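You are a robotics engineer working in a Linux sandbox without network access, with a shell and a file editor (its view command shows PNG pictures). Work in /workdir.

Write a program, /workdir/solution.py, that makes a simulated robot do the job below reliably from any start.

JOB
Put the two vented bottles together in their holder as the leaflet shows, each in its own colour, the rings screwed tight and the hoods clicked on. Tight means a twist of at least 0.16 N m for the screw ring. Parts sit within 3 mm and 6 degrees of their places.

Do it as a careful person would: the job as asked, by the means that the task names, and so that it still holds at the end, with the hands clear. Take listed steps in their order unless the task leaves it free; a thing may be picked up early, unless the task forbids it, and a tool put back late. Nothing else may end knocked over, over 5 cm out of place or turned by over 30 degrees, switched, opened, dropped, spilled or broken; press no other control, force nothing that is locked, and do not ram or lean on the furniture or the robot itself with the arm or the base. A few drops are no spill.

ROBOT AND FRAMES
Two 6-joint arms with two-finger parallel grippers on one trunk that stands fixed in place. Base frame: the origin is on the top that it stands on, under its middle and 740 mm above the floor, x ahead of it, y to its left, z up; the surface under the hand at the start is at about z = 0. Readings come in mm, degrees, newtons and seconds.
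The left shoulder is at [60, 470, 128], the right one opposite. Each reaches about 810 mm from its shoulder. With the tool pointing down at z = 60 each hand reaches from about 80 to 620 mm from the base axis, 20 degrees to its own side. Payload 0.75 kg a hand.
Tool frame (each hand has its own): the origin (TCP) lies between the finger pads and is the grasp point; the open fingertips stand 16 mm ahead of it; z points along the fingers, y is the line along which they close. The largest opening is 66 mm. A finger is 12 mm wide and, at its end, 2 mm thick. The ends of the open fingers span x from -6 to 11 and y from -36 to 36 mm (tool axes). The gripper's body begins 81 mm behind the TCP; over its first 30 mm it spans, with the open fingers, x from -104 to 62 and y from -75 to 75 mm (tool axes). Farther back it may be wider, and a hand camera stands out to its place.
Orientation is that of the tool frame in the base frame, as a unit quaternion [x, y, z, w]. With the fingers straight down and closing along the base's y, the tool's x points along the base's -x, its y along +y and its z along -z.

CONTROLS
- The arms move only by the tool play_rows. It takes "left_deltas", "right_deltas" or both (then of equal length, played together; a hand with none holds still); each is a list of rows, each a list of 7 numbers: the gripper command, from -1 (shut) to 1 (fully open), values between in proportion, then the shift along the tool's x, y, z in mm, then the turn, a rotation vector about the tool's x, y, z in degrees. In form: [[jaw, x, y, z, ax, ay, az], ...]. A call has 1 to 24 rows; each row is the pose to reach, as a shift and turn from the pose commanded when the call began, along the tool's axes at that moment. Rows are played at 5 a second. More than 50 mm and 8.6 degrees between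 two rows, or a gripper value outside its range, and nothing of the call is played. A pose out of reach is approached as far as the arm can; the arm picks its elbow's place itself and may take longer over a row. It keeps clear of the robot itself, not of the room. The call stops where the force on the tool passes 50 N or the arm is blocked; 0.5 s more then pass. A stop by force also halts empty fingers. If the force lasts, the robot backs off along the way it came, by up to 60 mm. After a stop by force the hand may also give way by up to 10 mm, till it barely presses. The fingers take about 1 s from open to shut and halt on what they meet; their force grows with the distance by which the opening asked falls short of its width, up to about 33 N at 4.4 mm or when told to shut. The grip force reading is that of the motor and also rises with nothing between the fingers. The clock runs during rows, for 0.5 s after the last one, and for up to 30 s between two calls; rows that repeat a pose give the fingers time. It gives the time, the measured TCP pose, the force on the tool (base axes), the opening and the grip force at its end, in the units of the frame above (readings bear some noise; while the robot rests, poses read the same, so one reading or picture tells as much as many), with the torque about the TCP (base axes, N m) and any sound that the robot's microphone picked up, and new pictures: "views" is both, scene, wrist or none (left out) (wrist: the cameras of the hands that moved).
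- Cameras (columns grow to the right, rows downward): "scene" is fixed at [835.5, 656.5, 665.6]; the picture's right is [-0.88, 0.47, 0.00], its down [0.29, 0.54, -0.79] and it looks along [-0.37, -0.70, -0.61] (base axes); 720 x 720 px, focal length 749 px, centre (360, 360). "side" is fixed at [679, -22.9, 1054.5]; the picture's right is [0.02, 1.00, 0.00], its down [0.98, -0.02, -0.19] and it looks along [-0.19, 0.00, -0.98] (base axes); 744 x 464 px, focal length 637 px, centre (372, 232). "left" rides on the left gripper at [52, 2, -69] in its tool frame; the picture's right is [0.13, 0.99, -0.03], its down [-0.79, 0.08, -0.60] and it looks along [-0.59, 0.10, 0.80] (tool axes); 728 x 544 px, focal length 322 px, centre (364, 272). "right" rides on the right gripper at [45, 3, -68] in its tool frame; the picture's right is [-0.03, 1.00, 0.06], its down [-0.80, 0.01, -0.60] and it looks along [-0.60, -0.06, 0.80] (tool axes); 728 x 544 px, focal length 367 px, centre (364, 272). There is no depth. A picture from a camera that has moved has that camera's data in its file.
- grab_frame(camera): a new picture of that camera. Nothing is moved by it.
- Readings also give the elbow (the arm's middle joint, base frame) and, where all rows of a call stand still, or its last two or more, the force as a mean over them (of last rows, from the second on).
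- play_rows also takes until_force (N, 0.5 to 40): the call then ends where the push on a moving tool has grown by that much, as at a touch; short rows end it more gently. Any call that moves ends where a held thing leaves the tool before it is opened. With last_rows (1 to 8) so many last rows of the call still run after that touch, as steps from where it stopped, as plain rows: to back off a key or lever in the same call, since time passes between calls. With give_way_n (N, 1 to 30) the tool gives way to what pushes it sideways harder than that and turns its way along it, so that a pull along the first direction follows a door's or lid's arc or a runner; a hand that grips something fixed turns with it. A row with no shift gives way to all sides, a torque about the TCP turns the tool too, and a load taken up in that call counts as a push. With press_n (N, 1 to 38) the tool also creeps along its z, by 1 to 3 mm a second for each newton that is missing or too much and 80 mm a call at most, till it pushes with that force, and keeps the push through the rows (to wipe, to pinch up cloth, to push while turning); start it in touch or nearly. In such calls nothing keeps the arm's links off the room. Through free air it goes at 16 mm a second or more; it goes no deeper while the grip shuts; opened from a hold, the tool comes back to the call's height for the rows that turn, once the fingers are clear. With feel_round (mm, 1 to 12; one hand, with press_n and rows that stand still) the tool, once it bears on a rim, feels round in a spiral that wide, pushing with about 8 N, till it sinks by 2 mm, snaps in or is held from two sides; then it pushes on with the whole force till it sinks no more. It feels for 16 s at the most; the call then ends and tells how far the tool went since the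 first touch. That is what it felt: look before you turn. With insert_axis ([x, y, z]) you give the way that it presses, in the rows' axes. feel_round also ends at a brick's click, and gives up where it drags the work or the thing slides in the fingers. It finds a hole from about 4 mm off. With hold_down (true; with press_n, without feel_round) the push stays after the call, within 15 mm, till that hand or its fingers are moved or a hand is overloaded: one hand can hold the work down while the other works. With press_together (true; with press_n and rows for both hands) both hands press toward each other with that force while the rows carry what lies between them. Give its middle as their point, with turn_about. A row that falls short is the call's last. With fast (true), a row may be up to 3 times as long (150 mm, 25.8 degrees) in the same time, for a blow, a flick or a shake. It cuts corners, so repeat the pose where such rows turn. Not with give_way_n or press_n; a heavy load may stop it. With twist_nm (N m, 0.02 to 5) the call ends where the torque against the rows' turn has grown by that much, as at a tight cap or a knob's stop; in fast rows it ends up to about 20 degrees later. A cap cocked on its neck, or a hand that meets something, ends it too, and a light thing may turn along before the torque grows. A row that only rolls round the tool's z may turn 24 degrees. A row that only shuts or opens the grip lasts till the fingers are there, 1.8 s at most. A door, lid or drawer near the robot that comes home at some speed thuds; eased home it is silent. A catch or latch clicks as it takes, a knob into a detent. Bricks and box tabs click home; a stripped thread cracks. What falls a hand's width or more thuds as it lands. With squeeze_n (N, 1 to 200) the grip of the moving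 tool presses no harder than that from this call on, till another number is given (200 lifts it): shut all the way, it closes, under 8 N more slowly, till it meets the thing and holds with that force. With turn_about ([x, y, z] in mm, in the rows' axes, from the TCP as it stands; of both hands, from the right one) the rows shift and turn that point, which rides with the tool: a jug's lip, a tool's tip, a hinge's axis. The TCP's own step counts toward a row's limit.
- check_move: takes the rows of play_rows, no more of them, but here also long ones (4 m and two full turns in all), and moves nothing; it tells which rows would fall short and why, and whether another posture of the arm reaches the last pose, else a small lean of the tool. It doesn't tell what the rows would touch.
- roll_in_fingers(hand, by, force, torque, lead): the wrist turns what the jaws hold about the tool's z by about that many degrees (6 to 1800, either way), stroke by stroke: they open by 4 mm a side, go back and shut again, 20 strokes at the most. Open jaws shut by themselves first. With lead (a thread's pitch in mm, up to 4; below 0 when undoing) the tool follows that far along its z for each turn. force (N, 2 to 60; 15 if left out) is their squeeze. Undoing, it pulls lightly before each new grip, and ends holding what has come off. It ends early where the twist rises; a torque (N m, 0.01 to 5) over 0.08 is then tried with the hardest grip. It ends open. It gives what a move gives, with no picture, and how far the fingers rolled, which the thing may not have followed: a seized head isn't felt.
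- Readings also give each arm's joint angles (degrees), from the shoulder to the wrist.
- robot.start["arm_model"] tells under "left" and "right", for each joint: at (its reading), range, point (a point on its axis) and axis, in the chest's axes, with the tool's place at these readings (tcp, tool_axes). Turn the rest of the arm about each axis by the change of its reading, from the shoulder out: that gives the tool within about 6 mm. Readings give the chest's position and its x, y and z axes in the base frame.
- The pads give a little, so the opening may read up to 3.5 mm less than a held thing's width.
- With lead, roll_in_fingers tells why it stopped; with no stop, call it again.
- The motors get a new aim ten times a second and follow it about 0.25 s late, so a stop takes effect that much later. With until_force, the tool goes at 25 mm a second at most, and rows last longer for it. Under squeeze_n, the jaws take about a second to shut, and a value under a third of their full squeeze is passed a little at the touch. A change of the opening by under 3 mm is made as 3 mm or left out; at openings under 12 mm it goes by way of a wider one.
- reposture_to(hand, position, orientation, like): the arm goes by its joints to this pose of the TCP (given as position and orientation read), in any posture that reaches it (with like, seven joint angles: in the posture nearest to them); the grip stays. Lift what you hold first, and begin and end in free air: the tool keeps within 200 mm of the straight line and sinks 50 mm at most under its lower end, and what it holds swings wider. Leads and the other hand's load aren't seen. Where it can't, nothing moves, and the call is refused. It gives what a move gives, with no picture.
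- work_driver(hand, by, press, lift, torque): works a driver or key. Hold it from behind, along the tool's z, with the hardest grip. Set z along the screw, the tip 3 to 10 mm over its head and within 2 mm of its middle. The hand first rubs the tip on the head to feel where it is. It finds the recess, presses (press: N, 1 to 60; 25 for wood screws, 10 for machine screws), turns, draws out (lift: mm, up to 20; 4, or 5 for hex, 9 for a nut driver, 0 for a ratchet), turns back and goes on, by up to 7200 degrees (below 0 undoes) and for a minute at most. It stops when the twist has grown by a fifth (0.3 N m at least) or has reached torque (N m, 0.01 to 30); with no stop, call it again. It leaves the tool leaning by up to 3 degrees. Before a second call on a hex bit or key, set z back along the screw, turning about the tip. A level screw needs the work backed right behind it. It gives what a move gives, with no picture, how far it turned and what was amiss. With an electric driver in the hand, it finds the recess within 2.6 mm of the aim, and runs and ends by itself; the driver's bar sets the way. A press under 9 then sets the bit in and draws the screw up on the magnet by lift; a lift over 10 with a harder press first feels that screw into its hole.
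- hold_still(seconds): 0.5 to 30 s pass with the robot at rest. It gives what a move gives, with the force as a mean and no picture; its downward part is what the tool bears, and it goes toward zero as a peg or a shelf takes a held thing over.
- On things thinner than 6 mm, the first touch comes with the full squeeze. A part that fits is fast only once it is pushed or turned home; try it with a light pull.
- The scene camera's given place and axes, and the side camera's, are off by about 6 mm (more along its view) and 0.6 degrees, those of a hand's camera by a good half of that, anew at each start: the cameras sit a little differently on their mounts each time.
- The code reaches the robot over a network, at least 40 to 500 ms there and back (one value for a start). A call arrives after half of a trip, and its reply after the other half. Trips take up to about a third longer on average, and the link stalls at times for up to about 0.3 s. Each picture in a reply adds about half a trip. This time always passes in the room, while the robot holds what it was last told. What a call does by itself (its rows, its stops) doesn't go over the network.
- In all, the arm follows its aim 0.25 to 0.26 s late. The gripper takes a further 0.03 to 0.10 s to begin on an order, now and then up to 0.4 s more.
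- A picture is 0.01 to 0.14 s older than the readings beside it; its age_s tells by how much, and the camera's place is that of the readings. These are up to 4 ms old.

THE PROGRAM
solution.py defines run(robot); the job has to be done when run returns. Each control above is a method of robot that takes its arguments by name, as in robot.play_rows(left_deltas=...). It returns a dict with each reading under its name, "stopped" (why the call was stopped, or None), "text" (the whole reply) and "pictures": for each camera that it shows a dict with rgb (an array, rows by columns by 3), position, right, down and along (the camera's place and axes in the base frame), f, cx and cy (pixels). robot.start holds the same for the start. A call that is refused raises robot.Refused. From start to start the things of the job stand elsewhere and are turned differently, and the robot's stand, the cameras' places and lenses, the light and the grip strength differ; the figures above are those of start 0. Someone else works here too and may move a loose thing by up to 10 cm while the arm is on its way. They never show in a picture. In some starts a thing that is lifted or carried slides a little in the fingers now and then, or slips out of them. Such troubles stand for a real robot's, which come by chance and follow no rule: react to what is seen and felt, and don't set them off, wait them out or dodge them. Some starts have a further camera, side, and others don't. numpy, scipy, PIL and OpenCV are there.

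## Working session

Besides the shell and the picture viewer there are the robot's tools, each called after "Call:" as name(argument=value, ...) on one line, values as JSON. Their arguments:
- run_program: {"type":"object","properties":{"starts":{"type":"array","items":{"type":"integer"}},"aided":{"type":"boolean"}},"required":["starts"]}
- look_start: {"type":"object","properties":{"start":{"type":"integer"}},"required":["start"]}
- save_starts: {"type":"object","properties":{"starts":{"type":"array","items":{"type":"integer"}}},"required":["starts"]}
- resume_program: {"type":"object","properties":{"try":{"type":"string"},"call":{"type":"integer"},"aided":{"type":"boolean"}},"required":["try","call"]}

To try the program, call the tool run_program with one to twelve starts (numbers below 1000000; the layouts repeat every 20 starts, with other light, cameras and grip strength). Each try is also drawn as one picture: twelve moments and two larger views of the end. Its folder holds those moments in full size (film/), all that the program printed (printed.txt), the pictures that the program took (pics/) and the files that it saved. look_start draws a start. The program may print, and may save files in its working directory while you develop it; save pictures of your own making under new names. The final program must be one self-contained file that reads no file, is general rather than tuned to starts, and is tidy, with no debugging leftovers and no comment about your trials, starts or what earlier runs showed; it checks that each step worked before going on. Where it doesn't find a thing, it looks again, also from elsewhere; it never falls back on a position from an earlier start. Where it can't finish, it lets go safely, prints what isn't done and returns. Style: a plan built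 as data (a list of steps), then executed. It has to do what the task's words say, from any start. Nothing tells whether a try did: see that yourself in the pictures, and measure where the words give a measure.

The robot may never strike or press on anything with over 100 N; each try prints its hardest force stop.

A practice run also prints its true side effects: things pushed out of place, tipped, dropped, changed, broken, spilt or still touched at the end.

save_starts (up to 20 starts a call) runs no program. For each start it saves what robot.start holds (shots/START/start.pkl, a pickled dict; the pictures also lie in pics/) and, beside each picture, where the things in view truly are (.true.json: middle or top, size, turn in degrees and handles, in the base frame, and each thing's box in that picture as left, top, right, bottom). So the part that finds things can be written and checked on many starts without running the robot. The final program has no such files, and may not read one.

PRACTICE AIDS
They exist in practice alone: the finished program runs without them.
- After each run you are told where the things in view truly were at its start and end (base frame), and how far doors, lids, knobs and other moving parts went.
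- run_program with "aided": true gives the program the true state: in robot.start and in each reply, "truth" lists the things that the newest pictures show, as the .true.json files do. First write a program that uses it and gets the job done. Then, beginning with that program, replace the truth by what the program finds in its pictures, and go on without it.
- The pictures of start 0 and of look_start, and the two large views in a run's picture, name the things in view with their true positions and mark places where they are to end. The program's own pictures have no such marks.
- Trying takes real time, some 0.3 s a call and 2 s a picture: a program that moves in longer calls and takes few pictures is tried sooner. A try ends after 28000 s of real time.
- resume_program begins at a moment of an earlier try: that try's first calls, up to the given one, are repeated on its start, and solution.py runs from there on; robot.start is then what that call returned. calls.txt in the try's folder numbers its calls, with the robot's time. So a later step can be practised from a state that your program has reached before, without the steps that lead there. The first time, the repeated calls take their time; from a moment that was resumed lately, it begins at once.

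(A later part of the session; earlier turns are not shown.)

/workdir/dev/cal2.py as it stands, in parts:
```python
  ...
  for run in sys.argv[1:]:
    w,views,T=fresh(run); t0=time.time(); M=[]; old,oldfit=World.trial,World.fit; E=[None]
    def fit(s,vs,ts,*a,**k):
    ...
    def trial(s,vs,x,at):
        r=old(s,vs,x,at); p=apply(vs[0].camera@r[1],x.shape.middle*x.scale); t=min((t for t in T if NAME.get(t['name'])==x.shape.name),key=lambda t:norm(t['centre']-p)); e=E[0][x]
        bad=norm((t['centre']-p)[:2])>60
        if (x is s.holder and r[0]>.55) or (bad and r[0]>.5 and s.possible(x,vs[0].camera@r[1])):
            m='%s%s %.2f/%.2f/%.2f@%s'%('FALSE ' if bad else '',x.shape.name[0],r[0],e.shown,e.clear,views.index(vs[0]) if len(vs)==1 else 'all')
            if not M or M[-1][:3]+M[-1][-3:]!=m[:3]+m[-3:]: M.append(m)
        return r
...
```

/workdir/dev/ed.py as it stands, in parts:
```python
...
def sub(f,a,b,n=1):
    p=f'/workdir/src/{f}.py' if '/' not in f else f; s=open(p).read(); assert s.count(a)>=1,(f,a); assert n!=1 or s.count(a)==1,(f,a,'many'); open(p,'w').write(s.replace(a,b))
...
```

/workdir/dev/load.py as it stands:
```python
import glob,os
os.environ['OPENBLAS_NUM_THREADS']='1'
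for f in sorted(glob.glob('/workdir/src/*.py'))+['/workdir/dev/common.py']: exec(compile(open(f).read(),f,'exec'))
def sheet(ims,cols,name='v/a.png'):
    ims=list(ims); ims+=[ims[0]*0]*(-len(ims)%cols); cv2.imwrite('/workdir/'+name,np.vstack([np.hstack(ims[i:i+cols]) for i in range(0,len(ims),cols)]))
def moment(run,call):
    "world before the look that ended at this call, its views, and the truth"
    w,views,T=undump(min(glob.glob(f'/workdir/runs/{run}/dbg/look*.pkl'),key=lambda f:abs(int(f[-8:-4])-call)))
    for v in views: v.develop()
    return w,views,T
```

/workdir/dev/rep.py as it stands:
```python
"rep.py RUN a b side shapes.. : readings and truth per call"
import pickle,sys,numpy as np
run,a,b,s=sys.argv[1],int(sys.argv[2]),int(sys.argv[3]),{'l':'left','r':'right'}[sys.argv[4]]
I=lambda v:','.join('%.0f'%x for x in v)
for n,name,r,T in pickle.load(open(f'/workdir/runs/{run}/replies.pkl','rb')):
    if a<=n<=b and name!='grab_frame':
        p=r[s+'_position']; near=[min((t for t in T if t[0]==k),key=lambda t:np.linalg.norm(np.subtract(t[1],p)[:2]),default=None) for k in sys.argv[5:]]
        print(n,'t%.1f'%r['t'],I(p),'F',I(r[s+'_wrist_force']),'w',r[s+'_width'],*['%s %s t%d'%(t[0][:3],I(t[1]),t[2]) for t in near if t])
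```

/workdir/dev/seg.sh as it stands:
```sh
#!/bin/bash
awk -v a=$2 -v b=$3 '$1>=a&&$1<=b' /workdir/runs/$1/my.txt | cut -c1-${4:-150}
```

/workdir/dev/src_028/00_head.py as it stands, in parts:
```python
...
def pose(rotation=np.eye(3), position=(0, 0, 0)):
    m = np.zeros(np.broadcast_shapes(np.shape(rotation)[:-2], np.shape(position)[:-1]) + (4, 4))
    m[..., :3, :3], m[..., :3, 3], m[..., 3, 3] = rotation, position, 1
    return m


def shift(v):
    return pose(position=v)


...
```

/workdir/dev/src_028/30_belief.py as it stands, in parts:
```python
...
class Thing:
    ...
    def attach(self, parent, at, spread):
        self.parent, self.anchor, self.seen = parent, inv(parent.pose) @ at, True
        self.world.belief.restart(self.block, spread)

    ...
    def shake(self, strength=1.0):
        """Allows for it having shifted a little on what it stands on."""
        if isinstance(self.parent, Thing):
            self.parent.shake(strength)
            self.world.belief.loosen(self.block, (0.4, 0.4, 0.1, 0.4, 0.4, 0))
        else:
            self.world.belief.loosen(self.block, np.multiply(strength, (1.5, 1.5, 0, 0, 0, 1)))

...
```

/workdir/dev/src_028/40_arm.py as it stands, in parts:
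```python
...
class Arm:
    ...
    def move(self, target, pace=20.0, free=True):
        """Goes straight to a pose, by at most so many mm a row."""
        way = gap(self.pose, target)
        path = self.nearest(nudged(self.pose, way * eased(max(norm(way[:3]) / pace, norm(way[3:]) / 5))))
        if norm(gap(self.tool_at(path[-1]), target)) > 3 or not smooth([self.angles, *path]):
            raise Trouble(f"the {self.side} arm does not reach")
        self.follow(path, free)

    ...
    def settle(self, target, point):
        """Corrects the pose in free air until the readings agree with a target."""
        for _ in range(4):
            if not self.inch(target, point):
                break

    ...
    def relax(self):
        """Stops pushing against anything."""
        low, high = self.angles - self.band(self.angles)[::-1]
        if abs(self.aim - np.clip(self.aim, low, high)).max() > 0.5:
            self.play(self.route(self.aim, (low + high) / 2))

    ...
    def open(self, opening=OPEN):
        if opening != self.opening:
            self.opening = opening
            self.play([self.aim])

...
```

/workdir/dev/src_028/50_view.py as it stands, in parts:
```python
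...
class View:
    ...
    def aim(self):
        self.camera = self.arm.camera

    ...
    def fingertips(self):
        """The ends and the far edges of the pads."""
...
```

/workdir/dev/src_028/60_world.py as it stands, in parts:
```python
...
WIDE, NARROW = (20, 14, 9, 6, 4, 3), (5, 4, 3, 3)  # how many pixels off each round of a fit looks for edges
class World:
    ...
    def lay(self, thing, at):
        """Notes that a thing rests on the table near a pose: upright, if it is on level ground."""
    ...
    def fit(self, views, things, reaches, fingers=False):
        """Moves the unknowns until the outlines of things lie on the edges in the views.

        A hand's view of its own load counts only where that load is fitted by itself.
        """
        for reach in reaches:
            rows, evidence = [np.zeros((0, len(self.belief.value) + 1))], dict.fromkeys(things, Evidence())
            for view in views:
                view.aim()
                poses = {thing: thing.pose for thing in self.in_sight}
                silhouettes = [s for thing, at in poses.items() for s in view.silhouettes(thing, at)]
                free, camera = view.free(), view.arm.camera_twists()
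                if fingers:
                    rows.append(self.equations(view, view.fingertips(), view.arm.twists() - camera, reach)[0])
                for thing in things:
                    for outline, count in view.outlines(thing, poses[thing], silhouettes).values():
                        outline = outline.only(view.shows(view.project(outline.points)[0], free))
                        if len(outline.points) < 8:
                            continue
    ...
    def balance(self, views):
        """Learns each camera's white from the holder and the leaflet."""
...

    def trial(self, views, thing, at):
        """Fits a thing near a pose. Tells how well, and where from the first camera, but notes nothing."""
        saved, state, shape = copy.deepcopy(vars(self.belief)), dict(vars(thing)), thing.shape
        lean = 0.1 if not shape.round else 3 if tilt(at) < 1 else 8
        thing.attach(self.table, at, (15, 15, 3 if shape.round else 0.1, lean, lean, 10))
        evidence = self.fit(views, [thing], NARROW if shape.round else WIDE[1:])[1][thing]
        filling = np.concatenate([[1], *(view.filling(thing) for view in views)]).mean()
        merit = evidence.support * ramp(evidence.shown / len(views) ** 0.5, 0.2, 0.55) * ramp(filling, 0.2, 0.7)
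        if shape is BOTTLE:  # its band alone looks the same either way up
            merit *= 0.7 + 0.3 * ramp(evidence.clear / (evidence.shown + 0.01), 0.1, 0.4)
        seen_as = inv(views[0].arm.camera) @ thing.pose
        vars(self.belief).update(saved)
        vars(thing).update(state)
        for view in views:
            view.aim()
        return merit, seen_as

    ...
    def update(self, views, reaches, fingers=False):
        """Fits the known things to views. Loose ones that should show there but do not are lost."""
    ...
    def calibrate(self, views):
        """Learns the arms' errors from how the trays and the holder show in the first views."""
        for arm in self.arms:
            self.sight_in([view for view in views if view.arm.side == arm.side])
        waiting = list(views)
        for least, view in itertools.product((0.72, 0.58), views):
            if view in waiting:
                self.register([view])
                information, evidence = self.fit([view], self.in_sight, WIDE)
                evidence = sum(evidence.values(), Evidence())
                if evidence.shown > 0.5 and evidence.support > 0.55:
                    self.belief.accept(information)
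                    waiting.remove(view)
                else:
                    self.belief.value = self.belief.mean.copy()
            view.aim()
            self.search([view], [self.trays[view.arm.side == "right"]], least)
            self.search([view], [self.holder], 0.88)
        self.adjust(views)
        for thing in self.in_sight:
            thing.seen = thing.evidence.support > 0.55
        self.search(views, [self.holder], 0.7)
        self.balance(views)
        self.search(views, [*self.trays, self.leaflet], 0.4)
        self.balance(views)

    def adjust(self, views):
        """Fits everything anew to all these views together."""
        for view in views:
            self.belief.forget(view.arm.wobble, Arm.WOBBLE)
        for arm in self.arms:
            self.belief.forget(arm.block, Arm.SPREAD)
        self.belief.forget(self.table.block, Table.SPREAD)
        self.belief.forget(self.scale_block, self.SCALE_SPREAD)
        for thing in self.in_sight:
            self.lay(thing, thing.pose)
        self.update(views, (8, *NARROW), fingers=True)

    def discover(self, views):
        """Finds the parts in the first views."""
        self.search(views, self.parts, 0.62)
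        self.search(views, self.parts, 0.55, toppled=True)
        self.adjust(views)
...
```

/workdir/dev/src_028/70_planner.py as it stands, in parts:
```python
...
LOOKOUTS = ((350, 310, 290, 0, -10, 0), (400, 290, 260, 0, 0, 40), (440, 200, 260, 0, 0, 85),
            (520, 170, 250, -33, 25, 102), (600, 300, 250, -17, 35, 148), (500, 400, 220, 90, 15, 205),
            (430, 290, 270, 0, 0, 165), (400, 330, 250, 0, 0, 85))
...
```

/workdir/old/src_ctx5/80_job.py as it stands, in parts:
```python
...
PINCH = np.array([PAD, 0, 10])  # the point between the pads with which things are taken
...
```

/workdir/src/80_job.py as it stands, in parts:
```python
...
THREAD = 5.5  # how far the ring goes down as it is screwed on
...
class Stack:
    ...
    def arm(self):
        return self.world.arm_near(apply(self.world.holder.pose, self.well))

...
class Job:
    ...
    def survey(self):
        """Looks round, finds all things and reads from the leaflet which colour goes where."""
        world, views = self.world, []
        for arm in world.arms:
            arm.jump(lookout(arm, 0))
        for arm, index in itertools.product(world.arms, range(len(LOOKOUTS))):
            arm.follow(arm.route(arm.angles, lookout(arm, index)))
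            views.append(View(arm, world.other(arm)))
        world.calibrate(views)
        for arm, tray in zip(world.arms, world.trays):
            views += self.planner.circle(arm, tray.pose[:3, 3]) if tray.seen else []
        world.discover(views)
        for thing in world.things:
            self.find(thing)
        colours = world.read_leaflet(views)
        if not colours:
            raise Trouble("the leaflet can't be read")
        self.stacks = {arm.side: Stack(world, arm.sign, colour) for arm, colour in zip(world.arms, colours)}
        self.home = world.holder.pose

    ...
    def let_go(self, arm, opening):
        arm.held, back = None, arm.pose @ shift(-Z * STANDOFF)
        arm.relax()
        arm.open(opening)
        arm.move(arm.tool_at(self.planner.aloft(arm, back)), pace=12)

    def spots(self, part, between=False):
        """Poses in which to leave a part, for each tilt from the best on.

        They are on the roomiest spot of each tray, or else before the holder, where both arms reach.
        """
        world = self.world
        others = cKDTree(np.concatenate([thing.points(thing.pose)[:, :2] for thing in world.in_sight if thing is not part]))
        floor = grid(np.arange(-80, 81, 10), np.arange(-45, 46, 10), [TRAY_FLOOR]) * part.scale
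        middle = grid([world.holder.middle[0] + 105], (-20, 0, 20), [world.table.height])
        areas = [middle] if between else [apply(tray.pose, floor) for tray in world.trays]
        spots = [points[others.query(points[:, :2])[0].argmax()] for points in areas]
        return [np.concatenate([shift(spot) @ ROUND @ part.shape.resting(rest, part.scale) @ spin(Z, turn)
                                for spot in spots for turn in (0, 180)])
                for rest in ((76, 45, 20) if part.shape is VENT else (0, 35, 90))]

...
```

```bash
cd /workdir && cat dev/ed.py
python3 - <<'E'
import sys; sys.path.insert(0,'dev')
from ed import *
sub('src/80_job.py','''            arm.relax()
            ring.attach(ring.parent, shift(Z * (arm.pose[2, 3] - at[2, 3])) @ ring.pose, (0.5, 0.5, 1.5, 1, 1, 0.1))
            arm.open()
            arm.move(shift(-Z * 4) @ arm.pose, pace=4, free=False)  # strips off a ring that clings to a finger
            ring.shake(3)
''','''            sunk = np.clip(at[2, 3] - arm.pose[2, 3], 0, THREAD / 2)
            ring.attach(ring.parent, shift(-Z * sunk) @ ring.pose, (0.5, 0.5, 1.5, 1, 1, 0.1))
            self.strip_off(arm)
            ring.shake(3)
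''')
sub('src/80_job.py','''    def spots(self, part, between=False):''','''    def strip_off(self, arm):
        """Opens the fingers and takes them down past what they pressed on, which may cling to one of them."""
        lower = shift(-Z * 7) @ arm.pose
        arm.relax()
        arm.open()
        arm.move(lower, pace=4)
        arm.settle(lower, PINCH)

    def spots(self, part, between=False):''')
sub('src/80_job.py','''        world.calibrate(views)
''','''        for first in (0, len(LOOKOUTS), 2, len(LOOKOUTS) + 2):
            if world.calibrate(views[first:] + views[:first]):
                break
''')
sub('src/60_world.py','''    def trial(self, views, thing, at):
        """Fits a thing near a pose. Tells how well, and where from the first camera, but notes nothing."""''','''    def trial(self, views, thing, at):
        """Fits a thing near a pose. Tells how well, and where from the first camera, but notes nothing."""
        share = 0.8 if thing is self.holder and not self.leaflet.seen else 0.55  # their corners look alike''')
sub('src/60_world.py','len(views) ** 0.5, 0.2, 0.55)','len(views) ** 0.5, 0.2, share)')
sub('src/60_world.py','''        """Learns the arms' errors from how the trays and the holder show in the first views."""
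''','''        """Learns the arms' errors afresh from the first views. Tells whether all large things were found in them."""
        for thing in self.things:
            thing.parent, thing.seen = None, False
        self.belief.value[:] = 0
        self.doubt(views)
''')
sub('src/60_world.py','''        self.balance(views)

    def adjust(self, views):
        """Fits everything anew to all these views together."""
''','''        self.balance(views)
        return all(thing.seen for thing in (*self.trays, self.holder, self.leaflet))

    def doubt(self, views):
        """Drops all that is known, but keeps it as a first guess."""
''')
sub('src/60_world.py','''            self.lay(thing, thing.pose)
        self.update(views, (8, *NARROW), fingers=True)
''','''            self.lay(thing, thing.pose)

    def adjust(self, views):
        """Fits everything anew to all these views together."""
        self.doubt(views)
        self.update(views, (8, *NARROW), fingers=True)
''')
sub('src/60_world.py','''        for view in views:
            outline = view.fingertips()
''','''        for view in views:
            view.aim()
            outline = view.fingertips()
''')
E
cd dev; sed -i 's/w,views,T=fresh(run); t0/w,views,T=fresh(run); k=int(os.environ.get("FIRST",0)); views=views[k:]+views[:k]; t0/; s/r\[0\]>.55) or (bad and r\[0\]>.5 /r[0]>.7) or (bad and r[0]>.56 /' cal2.py
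L=$(cd ../runs; ls -d 031_* 027_*); echo $L | tr ' ' '\n' | xargs -P2 -n3 timeout 560 python3 cal2.py 2>&1 | sort | cut -c1-200
```

```text
import re
def sub(f,a,b,n=1):
    p=f'/workdir/src/{f}.py' if '/' not in f else f; s=open(p).read(); assert s.count(a)>=1,(f,a); assert n!=1 or s.count(a)==1,(f,a,'many'); open(p,'w').write(s.replace(a,b))
def func(f,name,new):
    "replace a whole def (method or function) by new text"
    p=f'/workdir/src/{f}.py' if '/' not in f else f; s=open(p).read(); ms=list(re.finditer(r'^( *)def %s\(.*?(?=\n\n+(?: {0,4}(?:def |class |@|# ---)|[A-Z_]+.* = )|\n*\Z)'%name,s,re.S|re.M)); assert len(ms)==1,(f,name,len(ms)); m=ms[0]
    open(p,'w').write(s[:m.start()]+new.strip('\n')+s[m.end():] if new.strip() else s[:m.start()].rstrip('\n')+s[m.end():])
02728 30s h 0.70/0.63/0.04@0|h 0.98/1.00/0.27@2 -> t0.79(10) t0.79(6) h0.97(9) l0.67(6)
02761 42s h 0.99/0.86/0.34@8 -> t0.72(10) t0.72(13) h0.92(12) l0.60(8)
02762 34s h 0.91/0.77/0.14@8 -> t0.68(7) t0.77(7) h0.85(4) l0.79(7)
02765 29s h 0.98/1.00/0.47@2 -> t0.84(6) t0.87(7) h0.97(6) l0.78(7)
02767 28s h 0.98/1.00/0.39@2 -> t0.85(6) t0.77(5) h0.95(6) l0.81(6)
02768 35s h 0.97/0.78/0.35@8 -> t0.83(5) t0.82(4) h0.92(5) l0.86(4)
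02770 30s h 0.98/1.00/0.40@2 -> t0.71(4) t0.77(7) h0.95(6) l0.70(6)
02779 30s h 0.99/1.00/0.36@2 -> t0.56(6) t0.63(5) h0.88(5) l0.82(4)
03190 31s h 0.99/1.00/0.29@2 -> t0.58(4) t0.70(3) h0.89(4) l0.77(4)
03191 36s h 0.99/1.00/0.40@2 -> t0.71(4) t0.75(2) h0.92(2) l0.84(2)
03192 58s h 0.85/1.00/0.33@2|h 0.89/1.00/0.36@3 -> t0.71(3) t0.69(1) h0.84(2) l0.85(1)
03193 31s h 0.91/1.00/0.25@2 -> t0.83(3) t0.63(4) h0.98(5) l0.89(4)
03194 29s h 0.98/1.00/0.34@2 -> t0.66(4) t0.76(9) h0.92(7) l0.83(4)
03195 29s h 0.97/1.00/0.37@2 -> t0.78(2) t0.75(5) h0.93(4) l0.80(3)
03196 30s h 0.95/1.00/0.37@2 -> t0.74(5) t0.84(2) h0.98(3) l0.92(3)
03197 34s h 0.94/1.00/0.34@2 -> t0.66(5) t0.78(4) h0.96(6) l0.83(4)
03198 29s h 0.93/1.00/0.33@2 -> t0.84(7) t0.73(5) h0.94(7) l0.85(6)
03199 29s h 0.97/1.00/0.43@2|h 0.98/1.00/0.45@2 -> t0.88(5) t0.85(4) h0.97(5) l0.89(5)
```

```bash
cd /workdir && diff -r dev/src_028 src | grep -c '^[<>]' && grep -n "strip_off" src/*.py && cat build.sh && cd dev && L="031_start99 031_start92 031_start90 031_start98 027_start61 027_start62 027_start79 031_start93"; echo $L | tr ' ' '\n' | FIRST=8 xargs -P2 -n2 timeout 500 python3 cal2.py 2>&1 | sort | cut -c1-200; cd ..; ./build.sh e9
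```

```text
38
src/80_job.py:243:    def strip_off(self, arm):
src/80_job.py:381:            self.strip_off(arm)
#!/bin/bash
cd /workdir
if [ -z "$1" ]; then cat src/*.py > solution.py; else cat src/*.py dev/common.py dev/harness.py dev/$1.py > solution.py; fi
if [ -n "$2" ]; then echo "RESUME=('$2',$3)" >> solution.py; fi
python3 -m py_compile solution.py
02761 26s h 0.99/0.86/0.34@0 -> t0.72(10) t0.72(13) h0.92(12) l0.59(8)
02762 26s h 0.92/0.79/0.14@0 -> t0.69(1) t0.77(2) h0.96(2) l0.89(2)
02779 28s h 0.81/0.70/0.03@1|h 0.99/1.00/0.32@2 -> t0.56(6) t0.63(5) h0.89(6) l0.83(4)
03190 30s FALSE h 0.59/0.64/0.06@0|FALSE h 0.57/0.97/0.14@1|h 0.99/1.00/0.25@2 -> t0.57(3) t0.72(4) h0.89(4) l0.75(5)
03192 51s FALSE h 0.60/0.81/0.07@1|FALSE h 0.68/0.93/0.18@4|FALSE h 0.60/1.00/0.07@5|FALSE h 0.62/0.73/0.07@7|h 0.85/1.00/0.33@10|h 0.89/1.00/0.36@11 -> t0.71(5) t0.68(2) h0.82(4) l0.83(2)
03193 31s h 0.92/1.00/0.20@2 -> t0.84(4) t0.64(5) h0.97(5) l0.89(5)
03198 30s h 0.99/1.00/0.34@2 -> t0.85(7) t0.73(5) h0.94(7) l0.88(6)
03199 29s h 0.76/0.66/0.05@1|h 1.00/1.00/0.40@2 -> t0.86(5) t0.85(4) h0.97(5) l0.88(5)
```

```bash
cd /workdir && ./build.sh e9 031_start94 438 && grep -n "RESUME" dev/harness.py | head
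```

```text
2:ST=int(re.search(r'start(\d+)',os.getcwd()).group(1)); LOGF=open('my.txt','w'); os.makedirs('dbg',exist_ok=True); RESUME=None; SPY=None
71:    if not RESUME: return Job(robot)
72:    job=undump('/workdir/runs/%s/dbg/job%04d.pkl'%RESUME,robot); robot.n=RESUME[1]; return job
```

Call:
resume_program(try="031_start94", call=438, aided=true)

```text
start 94: the program ran to its end; ended at 1144 s after 220 calls; force stops 0; side effects: none; picture: runs/032_start94/film.png
truly, at the start (base frame, mm): twin bottle holder middle [502.0, 1.0, 12.0], turned -100.0 degrees; vented bottle middle [430.0, -424.0, 50.0], turned 88.0 degrees; vent tube middle [459.0, -345.0, 43.0], turned 178.0 degrees; latex teat middle [465.0, -267.0, 20.0], turned -52.0 degrees; vented bottle middle [482.0, 308.0, 50.0], turned 45.0 degrees; vent tube middle [578.0, 378.0, 14.0], turned -91.0 degrees; latex teat middle [465.0, 182.0, 20.0], turned 86.0 degrees; screw ring middle [555.0, 211.0, 11.0], turned -154.0 degrees; bottle hood middle [546.0, -373.0, 20.0], turned 163.0 degrees; screw ring middle [535.0, -282.0, 11.0], turned 10.0 degrees; bottle hood middle [657.0, 309.0, 16.0], turned 67.0 degrees; leaflet middle [264.0, 6.0, 129.0], turned 81.0 degrees; bottle parts tray middle [506.0, -339.0, 21.0], turned 80.0 degrees; bottle parts tray middle [515.0, 265.0, 21.0], turned 86.0 degrees
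truly, at the end (base frame, mm): twin bottle holder middle [500.0, 1.0, 12.0], turned -99.0 degrees; vented bottle middle [490.0, -57.0, 55.0], turned 6.0 degrees; vent tube middle [490.0, -58.0, 76.0], turned 82.0 degrees; latex teat middle [490.0, -58.0, 128.0], turned -132.0 degrees; vented bottle middle [510.0, 58.0, 55.0], turned -103.0 degrees; vent tube middle [511.0, 58.0, 76.0], turned -56.0 degrees; latex teat middle [511.0, 58.0, 128.0], turned -22.0 degrees; screw ring middle [490.0, -57.0, 107.0], turned -10.0 degrees; bottle hood middle [490.0, -57.0, 133.0], turned -158.0 degrees; screw ring middle [510.0, 58.0, 107.0], turned -45.0 degrees; bottle hood middle [510.0, 58.0, 133.0], turned 29.0 degrees; bottle parts tray middle [512.0, -337.0, 21.0], turned 80.0 degrees; bottle parts tray middle [515.0, 265.0, 21.0], turned 86.0 degrees; leaflet middle [264.0, 6.0, 129.0], turned 81.0 degrees
```

```bash
cd /workdir && dev/seg.sh 032_start94 438 520 170; python3 dev/cling.py 032; python3 dev/rep.py 032_start94 455 520 l ring | awk '{print}' | sed -n '5,14p;46,62p'; ./build.sh e9
```

```text
438 == screw the left ring tight t=0 wall=0
443   look l rin 1.0/0.86 [-2.3,-1.9,1.2 t1/0] hol 0.4/0.99 [-2.1,-2.0,3.9 t0/0] lea 0.3/0.92 [-3.0,-2.4,2.6 t0/0]
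445   look l rin 1.0/0.87 [-2.2,-2.4,1.4 t1/0] hol 0.4/0.98 [-1.9,-2.0,3.9 t0/0] lea 0.2/0.89 [-3.0,-2.5,2.6 t0/0]
448   settle 2 0.5,-1.3,2.4 -> -0.2,-0.3,-0.3,-0.7,-0.3
456   look l rin 1.0/0.82 [-2.2,-2.7,1.6 t1/0] bot 1.0/0.46 [-2.3,-2.3,1.8 t0/0] hol 0.4/0.97 [-1.9,-2.2,3.9 t0/0]
457   settle 1 1.3,-0.6,3.8 -> -0.7,0.1,-2.1,-0.0,0.2
458   shut l 51.5 lean 0 [ -49  -35   33    3   93 -160]
467   settle 4 1.3,-1.8,3.7 -> -0.2,-0.2,-3.7,0.1,0.2
468   look l rin 1.0/0.83 [-2.0,-1.7,1.6 t1/0] bot 1.0/0.88 [-2.6,-2.1,1.9 t1/0] hol 0.6/0.91 [-2.2,-1.1,3.9 t0/0]
469   settle 1 -0.6,-1.0,-13.7 -> -0.4,0.6,0.9,-0.2,-0.4
471   look l rin 1.0/0.82 [-2.3,-3.0,1.7 t1/0] bot 1.0/0.32 [-2.6,-2.9,1.9 t1/0] hol 0.3/0.96 [-2.0,-2.2,3.9 t0/0]
473   settle 2 -0.1,2.3,1.7 -> -0.1,0.1,-1.2,-0.5,-0.3
474   shut l 52.0 lean 0 [ -48  -36   35    3   92 -160]
480   settle 1 0.4,-0.5,4.0 -> -0.3,0.4,-1.2,0.1,0.1
481   look l rin 1.0/0.78 [-1.8,-2.0,1.9 t1/0] bot 1.0/0.84 [-2.2,-2.4,2.0 t1/0] hol 0.6/0.93 [-2.5,-1.6,3.9 t0/0]
484   settle 3 -1.7,0.5,-11.8 -> -0.0,0.1,-1.3,-0.8,-0.8
486   look l rin 1.0/0.81 [-1.9,-2.9,2.1 t1/0] bot 1.0/0.36 [-2.1,-2.8,2.0 t0/0] hol 0.4/0.96 [-2.0,-2.2,3.9 t0/0]
490   settle 4 0.9,0.1,2.5 -> 0.2,-0.2,1.9,-0.6,-0.3
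491   shut l 51.5 lean 1 [ -49  -37   36    3   90 -160]
512   settle 4 0.9,-1.6,1.0 -> -0.5,-0.2,0.2,-0.0,0.1
513   look l rin 1.0/0.72 [-1.2,-1.3,1.6 t2/0] bot 1.0/0.94 [-1.5,-1.2,2.0 t0/0] hol 0.6/0.97 [-2.1,-0.8,3.9 t0/0]
515   settle 2 -0.1,0.7,-14.9 -> -0.2,-0.0,-0.8,-1.3,-0.5
515   twist 6 9 4 6 5 5 [20:16] [20:17] [20:18] [20:15] 17 21 19 [31:25] 23 23 26 [41:29] 32 29 33
518   look l rin 2.0/0.70 [-1.6,-2.1,2.4 t1/0] bot 0.5/0.80 [-1.8,-2.8,2.2 t0/0] rin 1.5/0.55 [-2.5,-1.8,1.7 t1/0]
520   look l rin 2.0/0.69 [-1.5,-2.0,2.4 t1/0] bot 0.6/0.74 [-1.7,-2.6,2.2 t0/0] rin 1.5/0.69 [-2.5,-2.1,1.4 t1/0]
520   fits orange ring 0.2,0.1,0.2 t0.9 2.0/0.69
520 == fit the right hood t=923 wall=232
Counter({'ringT': 3, 'hood': 2})
460 t842.3 430,67,117 F 3,-3,16 w 51.5 rin 429,68,111 t0
461 t843.4 430,67,119 F -7,9,-3 w 51.5 rin 429,68,113 t0
462 t844.6 430,67,120 F -6,8,-2 w 66.0 rin 430,69,111 t0
463 t846.6 432,65,113 F 8,-8,2 w 66.0 rin 430,69,111 t0
464 t847.9 430,67,106 F -3,3,-0 w 66.0 rin 430,69,111 t0
465 t849.1 429,67,108 F 5,-6,-1 w 66.0 rin 430,69,111 t0
466 t850.3 431,66,109 F 4,-5,2 w 66.0 rin 430,69,111 t0
467 t851.4 430,66,106 F 6,-6,1 w 66.0 rin 430,69,111 t0
469 t853.7 430,68,120 F 9,-10,1 w 66.0 rin 430,69,111 t0
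470 t857.9 430,69,122 F 2,-2,-2 w 66.0 rin 430,69,111 t0
505 t908.4 431,69,107 F 4,-6,27 w 51.2 rin 429,69,107 t0
506 t909.7 431,69,107 F 8,-8,4 w 51.2 rin 429,69,107 t0
507 t910.9 431,68,106 F 8,-8,1 w 66.0 rin 429,69,107 t0
508 t912.5 432,67,101 F 6,-7,1 w 66.0 rin 429,69,107 t0
509 t913.6 431,70,100 F -2,3,-1 w 66.0 rin 429,69,107 t0
510 t914.8 431,70,100 F -1,3,-2 w 66.0 rin 429,69,107 t0
511 t915.9 431,70,100 F -2,3,-1 w 66.0 rin 429,69,107 t0
512 t917.1 430,69,100 F -0,-0,-0 w 66.0 rin 429,69,107 t0
514 t919.4 430,67,115 F 3,-3,-1 w 66.0 rin 429,69,107 t0
515 t920.6 430,68,115 F -4,5,-2 w 66.0 rin 429,69,107 t0
516 t923.4 429,71,176 F -9,9,-4 w 66.0 rin 429,69,107 t0
```

Call:
run_program(starts=[100,101,102,103,104,105,106,107,108,109], aided=true)

```text
start 100: the program ran to its end; ended at 907 s after 595 calls; force stops 0; side effects: none; picture: runs/033_start100/film.png
truly, at the start (base frame, mm): twin bottle holder middle [401.0, -3.0, 16.0], turned 92.0 degrees; vented bottle middle [432.0, -402.0, 53.0], turned 85.0 degrees; vent tube middle [399.0, -286.0, 47.0], turned -90.0 degrees; latex teat middle [416.0, -212.0, 24.0], turned -33.0 degrees; vented bottle middle [375.0, 376.0, 53.0], turned -94.0 degrees; vent tube middle [392.0, 269.0, 47.0], turned 108.0 degrees; latex teat middle [369.0, 196.0, 24.0], turned 92.0 degrees; screw ring middle [490.0, -233.0, 14.0], turned -124.0 degrees; bottle hood middle [483.0, -333.0, 24.0], turned 113.0 degrees; screw ring middle [471.0, 233.0, 14.0], turned -98.0 degrees; bottle hood middle [469.0, 374.0, 24.0], turned 67.0 degrees; leaflet middle [185.0, 54.0, 132.0], turned 89.0 degrees; bottle parts tray middle [411.0, 283.0, 24.0], turned 92.0 degrees; bottle parts tray middle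 [460.0, -300.0, 24.0], turned 95.0 degrees
truly, at the end (base frame, mm): twin bottle holder middle [389.0, 3.0, 16.0], turned 90.0 degrees; vented bottle middle [389.0, -56.0, 58.0], turned -139.0 degrees; vent tube middle [390.0, -55.0, 79.0], turned 32.0 degrees; latex teat middle [390.0, -55.0, 130.0], turned 101.0 degrees; vented bottle middle [389.0, 61.0, 58.0], turned 2.0 degrees; vent tube middle [389.0, 60.0, 79.0], turned -143.0 degrees; latex teat middle [389.0, 60.0, 130.0], turned -140.0 degrees; screw ring middle [389.0, -56.0, 110.0], turned 88.0 degrees; bottle hood middle [389.0, -56.0, 135.0], turned 142.0 degrees; screw ring middle [389.0, 61.0, 110.0], turned 140.0 degrees; bottle hood middle [389.0, 61.0, 135.0], turned 5.0 degrees; bottle parts tray middle [411.0, 283.0, 24.0], turned 92.0 degrees; bottle parts tray middle [460.0, -300.0, 24.0], turned 95.0 degrees; leaflet middle [185.0, 54.0, 132.0], turned 89.0 degrees

start 101: the program ran to its end; ended at 1120 s after 666 calls; force stops 0; side effects: none; picture: runs/033_start101/film.png
truly, at the start (base frame, mm): twin bottle holder middle [381.0, -38.0, 8.0], turned 97.0 degrees; vented bottle middle [442.0, -393.0, 43.0], turned -134.0 degrees; vent tube middle [459.0, -328.0, 36.0], turned 153.0 degrees; latex teat middle [412.0, -257.0, 15.0], turned -153.0 degrees; vented bottle middle [317.0, 317.0, 43.0], turned -48.0 degrees; vent tube middle [312.0, 249.0, 36.0], turned -132.0 degrees; latex teat middle [323.0, 171.0, 15.0], turned 97.0 degrees; screw ring middle [387.0, 169.0, 6.0], turned -142.0 degrees; bottle hood middle [516.0, -373.0, 15.0], turned 155.0 degrees; screw ring middle [522.0, -269.0, 6.0], turned 117.0 degrees; bottle hood middle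 [484.0, 293.0, 12.0], turned -17.0 degrees; bottle parts tray middle [355.0, 255.0, 16.0], turned 97.0 degrees; leaflet middle [164.0, 1.0, 125.0], turned 95.0 degrees; bottle parts tray middle [478.0, -331.0, 16.0], turned 103.0 degrees
truly, at the end (base frame, mm): twin bottle holder middle [372.0, -10.0, 8.0], turned 101.0 degrees; vented bottle middle [381.0, -64.0, 47.0], turned 129.0 degrees; vent tube middle [381.0, -63.0, 66.0], turned 82.0 degrees; latex teat middle [382.0, -63.0, 115.0], turned 125.0 degrees; vented bottle middle [361.0, 43.0, 47.0], turned -130.0 degrees; vent tube middle [361.0, 43.0, 66.0], turned 118.0 degrees; latex teat middle [361.0, 43.0, 115.0], turned -18.0 degrees; screw ring middle [381.0, -64.0, 95.0], turned 155.0 degrees; bottle hood middle [381.0, -64.0, 119.0], turned -80.0 degrees; screw ring middle [361.0, 43.0, 95.0], turned -40.0 degrees; bottle hood middle [361.0, 43.0, 119.0], turned 71.0 degrees; bottle parts tray middle [478.0, -331.0, 16.0], turned 103.0 degrees; bottle parts tray middle [353.0, 256.0, 16.0], turned 97.0 degrees; leaflet middle [164.0, 1.0, 125.0], turned 95.0 degrees

start 102: the program ran to its end; ended at 999 s after 598 calls; force stops 0; side effects: none; picture: runs/033_start102/film.png
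truly, at the start (base frame, mm): twin bottle holder middle [428.0, -8.0, 6.0], turned 84.0 degrees; vented bottle middle [464.0, 340.0, 41.0], turned -122.0 degrees; vent tube middle [419.0, -291.0, 34.0], turned 93.0 degrees; latex teat middle [409.0, -233.0, 13.0], turned 60.0 degrees; vented bottle middle [372.0, -369.0, 41.0], turned -149.0 degrees; vent tube middle [375.0, 299.0, 5.0], turned 96.0 degrees; latex teat middle [427.0, 199.0, 13.0], turned 84.0 degrees; screw ring middle [493.0, 214.0, 4.0], turned -101.0 degrees; bottle hood middle [454.0, -372.0, 13.0], turned -13.0 degrees; screw ring middle [487.0, -261.0, 4.0], turned 119.0 degrees; bottle hood middle [626.0, 265.0, 9.0], turned -147.0 degrees; leaflet middle [200.0, -31.0, 123.0], turned 94.0 degrees; bottle parts tray middle [449.0, -320.0, 14.0], turned 77.0 degrees; bottle parts tray middle [477.0, 273.0, 14.0], turned 84.0 degrees
truly, at the end (base frame, mm): twin bottle holder middle [423.0, -8.0, 6.0], turned 85.0 degrees; vented bottle middle [418.0, -62.0, 45.0], turned 38.0 degrees; vent tube middle [419.0, -62.0, 64.0], turned -29.0 degrees; latex teat middle [419.0, -62.0, 113.0], turned -71.0 degrees; vented bottle middle [427.0, 47.0, 45.0], turned 44.0 degrees; vent tube middle [427.0, 46.0, 64.0], turned -136.0 degrees; latex teat middle [427.0, 46.0, 113.0], turned -108.0 degrees; screw ring middle [418.0, -62.0, 93.0], turned 28.0 degrees; bottle hood middle [418.0, -62.0, 117.0], turned 104.0 degrees; screw ring middle [427.0, 47.0, 93.0], turned -17.0 degrees; bottle hood middle [427.0, 47.0, 117.0], turned -169.0 degrees; bottle parts tray middle [449.0, -320.0, 14.0], turned 77.0 degrees; bottle parts tray middle [477.0, 273.0, 14.0], turned 84.0 degrees; leaflet middle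 [200.0, -31.0, 123.0], turned 94.0 degrees

start 103: the program ran to its end; ended at 1172 s after 627 calls; force stops 0; side effects: none; picture: runs/033_start103/film.png
truly, at the start (base frame, mm): twin bottle holder middle [409.0, -42.0, 14.0], turned 86.0 degrees; vented bottle middle [410.0, 309.0, 49.0], turned 126.0 degrees; vent tube middle [397.0, -361.0, 43.0], turned -53.0 degrees; latex teat middle [398.0, -269.0, 22.0], turned 30.0 degrees; vented bottle middle [418.0, -458.0, 49.0], turned -17.0 degrees; vent tube middle [552.0, 359.0, 17.0], turned -152.0 degrees; latex teat middle [409.0, 159.0, 22.0], turned 93.0 degrees; screw ring middle [469.0, 227.0, 13.0], turned -85.0 degrees; bottle hood middle [490.0, 305.0, 22.0], turned -172.0 degrees; screw ring middle [479.0, -296.0, 13.0], turned 22.0 degrees; bottle hood middle [483.0, -403.0, 22.0], turned 176.0 degrees; leaflet middle [194.0, -55.0, 132.0], turned 90.0 degrees; bottle parts tray middle [456.0, 243.0, 22.0], turned 84.0 degrees; bottle parts tray middle [458.0, -352.0, 22.0], turned 98.0 degrees
truly, at the end (base frame, mm): twin bottle holder middle [383.0, -18.0, 14.0], turned 88.0 degrees; vented bottle middle [381.0, -72.0, 54.0], turned 162.0 degrees; vent tube middle [381.0, -73.0, 73.0], turned 50.0 degrees; latex teat middle [381.0, -73.0, 121.0], turned 134.0 degrees; vented bottle middle [385.0, 36.0, 54.0], turned 89.0 degrees; vent tube middle [384.0, 36.0, 73.0], turned 134.0 degrees; latex teat middle [384.0, 36.0, 121.0], turned -162.0 degrees; screw ring middle [381.0, -72.0, 102.0], turned -56.0 degrees; bottle hood middle [381.0, -72.0, 126.0], turned -160.0 degrees; screw ring middle [385.0, 36.0, 102.0], turned -57.0 degrees; bottle hood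 middle [385.0, 36.0, 126.0], turned -175.0 degrees; bottle parts tray middle [458.0, -352.0, 22.0], turned 98.0 degrees; bottle parts tray middle [456.0, 243.0, 22.0], turned 84.0 degrees; leaflet middle [194.0, -55.0, 132.0], turned 90.0 degrees

start 104: the program ran to its end; ended at 1087 s after 601 calls; force stops 0; side effects: none; picture: runs/033_start104/film.png
truly, at the start (base frame, mm): twin bottle holder middle [429.0, 20.0, 13.0], turned 95.0 degrees; vented bottle middle [470.0, -333.0, 51.0], turned 129.0 degrees; vent tube middle [466.0, -246.0, 44.0], turned 21.0 degrees; latex teat middle [470.0, -190.0, 21.0], turned -118.0 degrees; vented bottle middle [387.0, 383.0, 51.0], turned -52.0 degrees; vent tube middle [396.0, 321.0, 44.0], turned 34.0 degrees; latex teat middle [399.0, 249.0, 21.0], turned -8.0 degrees; screw ring middle [567.0, -208.0, 11.0], turned 88.0 degrees; bottle hood middle [474.0, 380.0, 21.0], turned 131.0 degrees; screw ring middle [479.0, 258.0, 11.0], turned -152.0 degrees; bottle hood middle [572.0, -305.0, 21.0], turned -101.0 degrees; bottle parts tray middle [434.0, 313.0, 22.0], turned 97.0 degrees; leaflet middle [209.0, 47.0, 129.0], turned 101.0 degrees; teal mailer left inner wall middle [417.0, -532.0, -147.0], turned to -0.0 degrees (shut 90.0, open 0.0)
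truly, at the end (base frame, mm): twin bottle holder middle [400.0, 10.0, 13.0], turned 99.0 degrees; vented bottle middle [409.0, -49.0, 57.0], turned 115.0 degrees; vent tube middle [408.0, -49.0, 77.0], turned 10.0 degrees; latex teat middle [408.0, -49.0, 130.0], turned -125.0 degrees; vented bottle middle [390.0, 69.0, 57.0], turned -70.0 degrees; vent tube middle [390.0, 68.0, 77.0], turned -24.0 degrees; latex teat middle [389.0, 68.0, 130.0], turned -62.0 degrees; screw ring middle [409.0, -49.0, 109.0], turned -73.0 degrees; bottle hood middle [409.0, -49.0, 135.0], turned 48.0 degrees; screw ring middle [390.0, 69.0, 109.0], turned 105.0 degrees; bottle hood middle [390.0, 69.0, 135.0], turned -33.0 degrees; bottle parts tray middle [434.0, 313.0, 22.0], turned 97.0 degrees; bottle parts tray middle [523.0, -268.0, 22.0], turned 87.0 degrees; leaflet middle [209.0, 47.0, 129.0], turned 101.0 degrees
truly, parts that move: teal mailer left inner wall turns from 90 (shut) to 0 (open) degrees: -0 at the start, -0 to -0 on the way, -0 at the end

start 105: the program ran to its end; ended at 861 s after 454 calls; force stops 0; side effects: none; picture: runs/033_start105/film.png
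truly, at the start (base frame, mm): twin bottle holder middle [530.0, -80.0, 13.0], turned -108.0 degrees; vented bottle middle [432.0, -452.0, 49.0], turned -117.0 degrees; vent tube middle [453.0, -375.0, 43.0], turned -16.0 degrees; latex teat middle [468.0, -276.0, 21.0], turned -21.0 degrees; vented bottle middle [514.0, 326.0, 49.0], turned 118.0 degrees; vent tube middle [436.0, 250.0, 15.0], turned -121.0 degrees; latex teat middle [477.0, 168.0, 21.0], turned 87.0 degrees; screw ring middle [558.0, 213.0, 12.0], turned -29.0 degrees; bottle hood middle [578.0, 279.0, 21.0], turned 109.0 degrees; screw ring middle [547.0, -308.0, 12.0], turned -91.0 degrees; bottle hood middle [534.0, -422.0, 21.0], turned 109.0 degrees; leaflet middle [264.0, -14.0, 131.0], turned 92.0 degrees; bottle parts tray middle [503.0, -361.0, 21.0], turned 85.0 degrees; bottle parts tray middle [524.0, 247.0, 21.0], turned 87.0 degrees
truly, at the end (base frame, mm): twin bottle holder middle [422.0, -12.0, 13.0], turned -86.0 degrees; vented bottle middle [425.0, -67.0, 54.0], turned 130.0 degrees; vent tube middle [425.0, -67.0, 73.0], turned -116.0 degrees; latex teat middle [425.0, -67.0, 123.0], turned -131.0 degrees; vented bottle middle [418.0, 44.0, 54.0], turned 79.0 degrees; vent tube middle [418.0, 44.0, 73.0], turned -38.0 degrees; latex teat middle [418.0, 43.0, 123.0], turned 62.0 degrees; screw ring middle [425.0, -67.0, 103.0], turned 47.0 degrees; bottle hood middle [578.0, 279.0, 21.0], turned 109.0 degrees; screw ring middle [547.0, -308.0, 12.0], turned -91.0 degrees; bottle hood middle [534.0, -422.0, 21.0], turned 109.0 degrees; bottle parts tray middle [503.0, -361.0, 21.0], turned 85.0 degrees; bottle parts tray middle [524.0, 247.0, 21.0], turned 87.0 degrees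; leaflet middle [264.0, -14.0, 131.0], turned 92.0 degrees

start 106: the program ran to its end; ended at 977 s after 611 calls; force stops 0; side effects: none; picture: runs/033_start106/film.png
truly, at the start (base frame, mm): twin bottle holder middle [413.0, -51.0, 7.0], turned 86.0 degrees; vented bottle middle [411.0, -459.0, 43.0], turned -133.0 degrees; vent tube middle [403.0, -347.0, 36.0], turned -168.0 degrees; latex teat middle [388.0, -284.0, 15.0], turned 96.0 degrees; vented bottle middle [394.0, 272.0, 43.0], turned 24.0 degrees; vent tube middle [555.0, 253.0, 10.0], turned 34.0 degrees; latex teat middle [403.0, 153.0, 15.0], turned 86.0 degrees; screw ring middle [460.0, 179.0, 5.0], turned 12.0 degrees; bottle hood middle [483.0, 295.0, 15.0], turned -168.0 degrees; screw ring middle [464.0, -296.0, 5.0], turned -57.0 degrees; bottle hood middle [509.0, -388.0, 15.0], turned 68.0 degrees; leaflet middle [182.0, -92.0, 124.0], turned 81.0 degrees; bottle parts tray middle [451.0, 232.0, 15.0], turned 86.0 degrees; bottle parts tray middle [441.0, -361.0, 15.0], turned 96.0 degrees
truly, at the end (base frame, mm): twin bottle holder middle [404.0, -46.0, 7.0], turned 87.0 degrees; vented bottle middle [402.0, -103.0, 48.0], turned -138.0 degrees; vent tube middle [402.0, -103.0, 67.0], turned 158.0 degrees; latex teat middle [401.0, -103.0, 117.0], turned 67.0 degrees; vented bottle middle [407.0, 9.0, 48.0], turned -62.0 degrees; vent tube middle [407.0, 10.0, 67.0], turned -98.0 degrees; latex teat middle [407.0, 9.0, 117.0], turned -34.0 degrees; screw ring middle [402.0, -103.0, 97.0], turned 150.0 degrees; bottle hood middle [402.0, -103.0, 122.0], turned -177.0 degrees; screw ring middle [407.0, 9.0, 97.0], turned 154.0 degrees; bottle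 hood middle [407.0, 9.0, 122.0], turned 175.0 degrees; bottle parts tray middle [441.0, -361.0, 15.0], turned 96.0 degrees; bottle parts tray middle [451.0, 232.0, 15.0], turned 86.0 degrees; leaflet middle [182.0, -92.0, 124.0], turned 81.0 degrees

start 107: the program ran to its end; ended at 1042 s after 641 calls; force stops 0; side effects: none; picture: runs/033_start107/film.png
truly, at the start (base frame, mm): twin bottle holder middle [405.0, -65.0, 11.0], turned 92.0 degrees; vented bottle middle [384.0, -455.0, 46.0], turned 161.0 degrees; vent tube middle [430.0, -355.0, 40.0], turned -129.0 degrees; latex teat middle [408.0, -279.0, 18.0], turned 113.0 degrees; vented bottle middle [369.0, 313.0, 46.0], turned -130.0 degrees; vent tube middle [160.0, 267.0, 8.0], turned -173.0 degrees; latex teat middle [374.0, 138.0, 18.0], turned 92.0 degrees; screw ring middle [446.0, 161.0, 9.0], turned -169.0 degrees; bottle hood middle [442.0, 264.0, 18.0], turned 38.0 degrees; screw ring middle [482.0, -318.0, 9.0], turned 101.0 degrees; bottle hood middle [478.0, -445.0, 18.0], turned -124.0 degrees; leaflet middle [184.0, -120.0, 128.0], turned 90.0 degrees; bottle parts tray middle [414.0, 221.0, 19.0], turned 92.0 degrees; bottle parts tray middle [455.0, -376.0, 19.0], turned 85.0 degrees
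truly, at the end (base frame, mm): twin bottle holder middle [404.0, -66.0, 11.0], turned 93.0 degrees; vented bottle middle [407.0, -122.0, 51.0], turned 93.0 degrees; vent tube middle [407.0, -122.0, 70.0], turned 141.0 degrees; latex teat middle [408.0, -122.0, 119.0], turned 15.0 degrees; vented bottle middle [401.0, -11.0, 51.0], turned 76.0 degrees; vent tube middle [400.0, -11.0, 70.0], turned 167.0 degrees; latex teat middle [400.0, -11.0, 119.0], turned -67.0 degrees; screw ring middle [407.0, -122.0, 100.0], turned 35.0 degrees; bottle hood middle [407.0, -122.0, 124.0], turned 40.0 degrees; screw ring middle [401.0, -11.0, 100.0], turned -25.0 degrees; bottle hood middle [401.0, -11.0, 124.0], turned -126.0 degrees; bottle parts tray middle [455.0, -376.0, 19.0], turned 85.0 degrees; bottle parts tray middle [414.0, 221.0, 19.0], turned 92.0 degrees; leaflet middle [184.0, -120.0, 128.0], turned 90.0 degrees

start 108: the program ran to its end; ended at 1038 s after 613 calls; force stops 0; side effects: none; picture: runs/033_start108/film.png
truly, at the start (base frame, mm): twin bottle holder middle [414.0, -69.0, 9.0], turned 85.0 degrees; vented bottle middle [488.0, 313.0, 44.0], turned -27.0 degrees; vent tube middle [387.0, -346.0, 38.0], turned -93.0 degrees; latex teat middle [376.0, -273.0, 17.0], turned 85.0 degrees; vented bottle middle [364.0, -413.0, 44.0], turned -108.0 degrees; vent tube middle [439.0, 271.0, 10.0], turned -18.0 degrees; latex teat middle [443.0, 192.0, 17.0], turned -156.0 degrees; screw ring middle [523.0, 198.0, 8.0], turned -165.0 degrees; bottle hood middle [580.0, 288.0, 17.0], turned -41.0 degrees; screw ring middle [458.0, -335.0, 8.0], turned 135.0 degrees; bottle hood middle [438.0, -403.0, 17.0], turned -167.0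 degrees; leaflet middle [193.0, -27.0, 127.0], turned 84.0 degrees; bottle parts tray middle [410.0, -354.0, 17.0], turned 85.0 degrees; bottle parts tray middle [499.0, 230.0, 17.0], turned 75.0 degrees
truly, at the end (base frame, mm): twin bottle holder middle [410.0, -62.0, 9.0], turned 86.0 degrees; vented bottle middle [406.0, -117.0, 48.0], turned -73.0 degrees; vent tube middle [406.0, -117.0, 67.0], turned -99.0 degrees; latex teat middle [406.0, -117.0, 115.0], turned 64.0 degrees; vented bottle middle [413.0, -8.0, 48.0], turned -175.0 degrees; vent tube middle [413.0, -8.0, 67.0], turned -53.0 degrees; latex teat middle [413.0, -8.0, 115.0], turned 124.0 degrees; screw ring middle [406.0, -117.0, 96.0], turned 13.0 degrees; bottle hood middle [406.0, -117.0, 120.0], turned -59.0 degrees; screw ring middle [413.0, -8.0, 96.0], turned -4.0 degrees; bottle hood middle [413.0, -8.0, 120.0], turned 172.0 degrees; bottle parts tray middle [410.0, -355.0, 17.0], turned 85.0 degrees; bottle parts tray middle [500.0, 230.0, 17.0], turned 75.0 degrees; leaflet middle [193.0, -27.0, 127.0], turned 84.0 degrees

start 109: the program ran to its end; ended at 1024 s after 639 calls; force stops 0; side effects: none; picture: runs/033_start109/film.png
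truly, at the start (base frame, mm): twin bottle holder middle [477.0, -16.0, 11.0], turned 96.0 degrees; vented bottle middle [470.0, 369.0, 49.0], turned 100.0 degrees; vent tube middle [509.0, -308.0, 42.0], turned -165.0 degrees; latex teat middle [539.0, -199.0, 19.0], turned -172.0 degrees; vented bottle middle [516.0, -371.0, 49.0], turned 127.0 degrees; vent tube middle [397.0, 243.0, 42.0], turned -125.0 degrees; latex teat middle [443.0, 195.0, 19.0], turned 72.0 degrees; screw ring middle [483.0, 252.0, 10.0], turned 98.0 degrees; bottle hood middle [625.0, -355.0, 19.0], turned 141.0 degrees; screw ring middle [613.0, -227.0, 10.0], turned -26.0 degrees; bottle hood middle [598.0, 376.0, 15.0], turned 142.0 degrees; leaflet middle [252.0, -62.0, 128.0], turned 96.0 degrees; bottle parts tray middle [466.0, 270.0, 20.0], turned 108.0 degrees; bottle parts tray middle [573.0, -291.0, 20.0], turned 95.0 degrees
truly, at the end (base frame, mm): twin bottle holder middle [474.0, -13.0, 11.0], turned 97.0 degrees; vented bottle middle [481.0, -72.0, 54.0], turned -103.0 degrees; vent tube middle [482.0, -72.0, 75.0], turned 127.0 degrees; latex teat middle [482.0, -72.0, 127.0], turned 122.0 degrees; vented bottle middle [466.0, 46.0, 54.0], turned 51.0 degrees; vent tube middle [467.0, 46.0, 75.0], turned 158.0 degrees; latex teat middle [467.0, 46.0, 127.0], turned -67.0 degrees; screw ring middle [481.0, -72.0, 106.0], turned -76.0 degrees; bottle hood middle [481.0, -72.0, 132.0], turned 175.0 degrees; screw ring middle [466.0, 46.0, 106.0], turned -70.0 degrees; bottle hood middle [466.0, 46.0, 132.0], turned 120.0 degrees; bottle parts tray middle [465.0, 270.0, 20.0], turned 108.0 degrees; bottle parts tray middle [573.0, -291.0, 20.0], turned 95.0 degrees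; leaflet middle [252.0, -62.0, 128.0], turned 96.0 degrees
```

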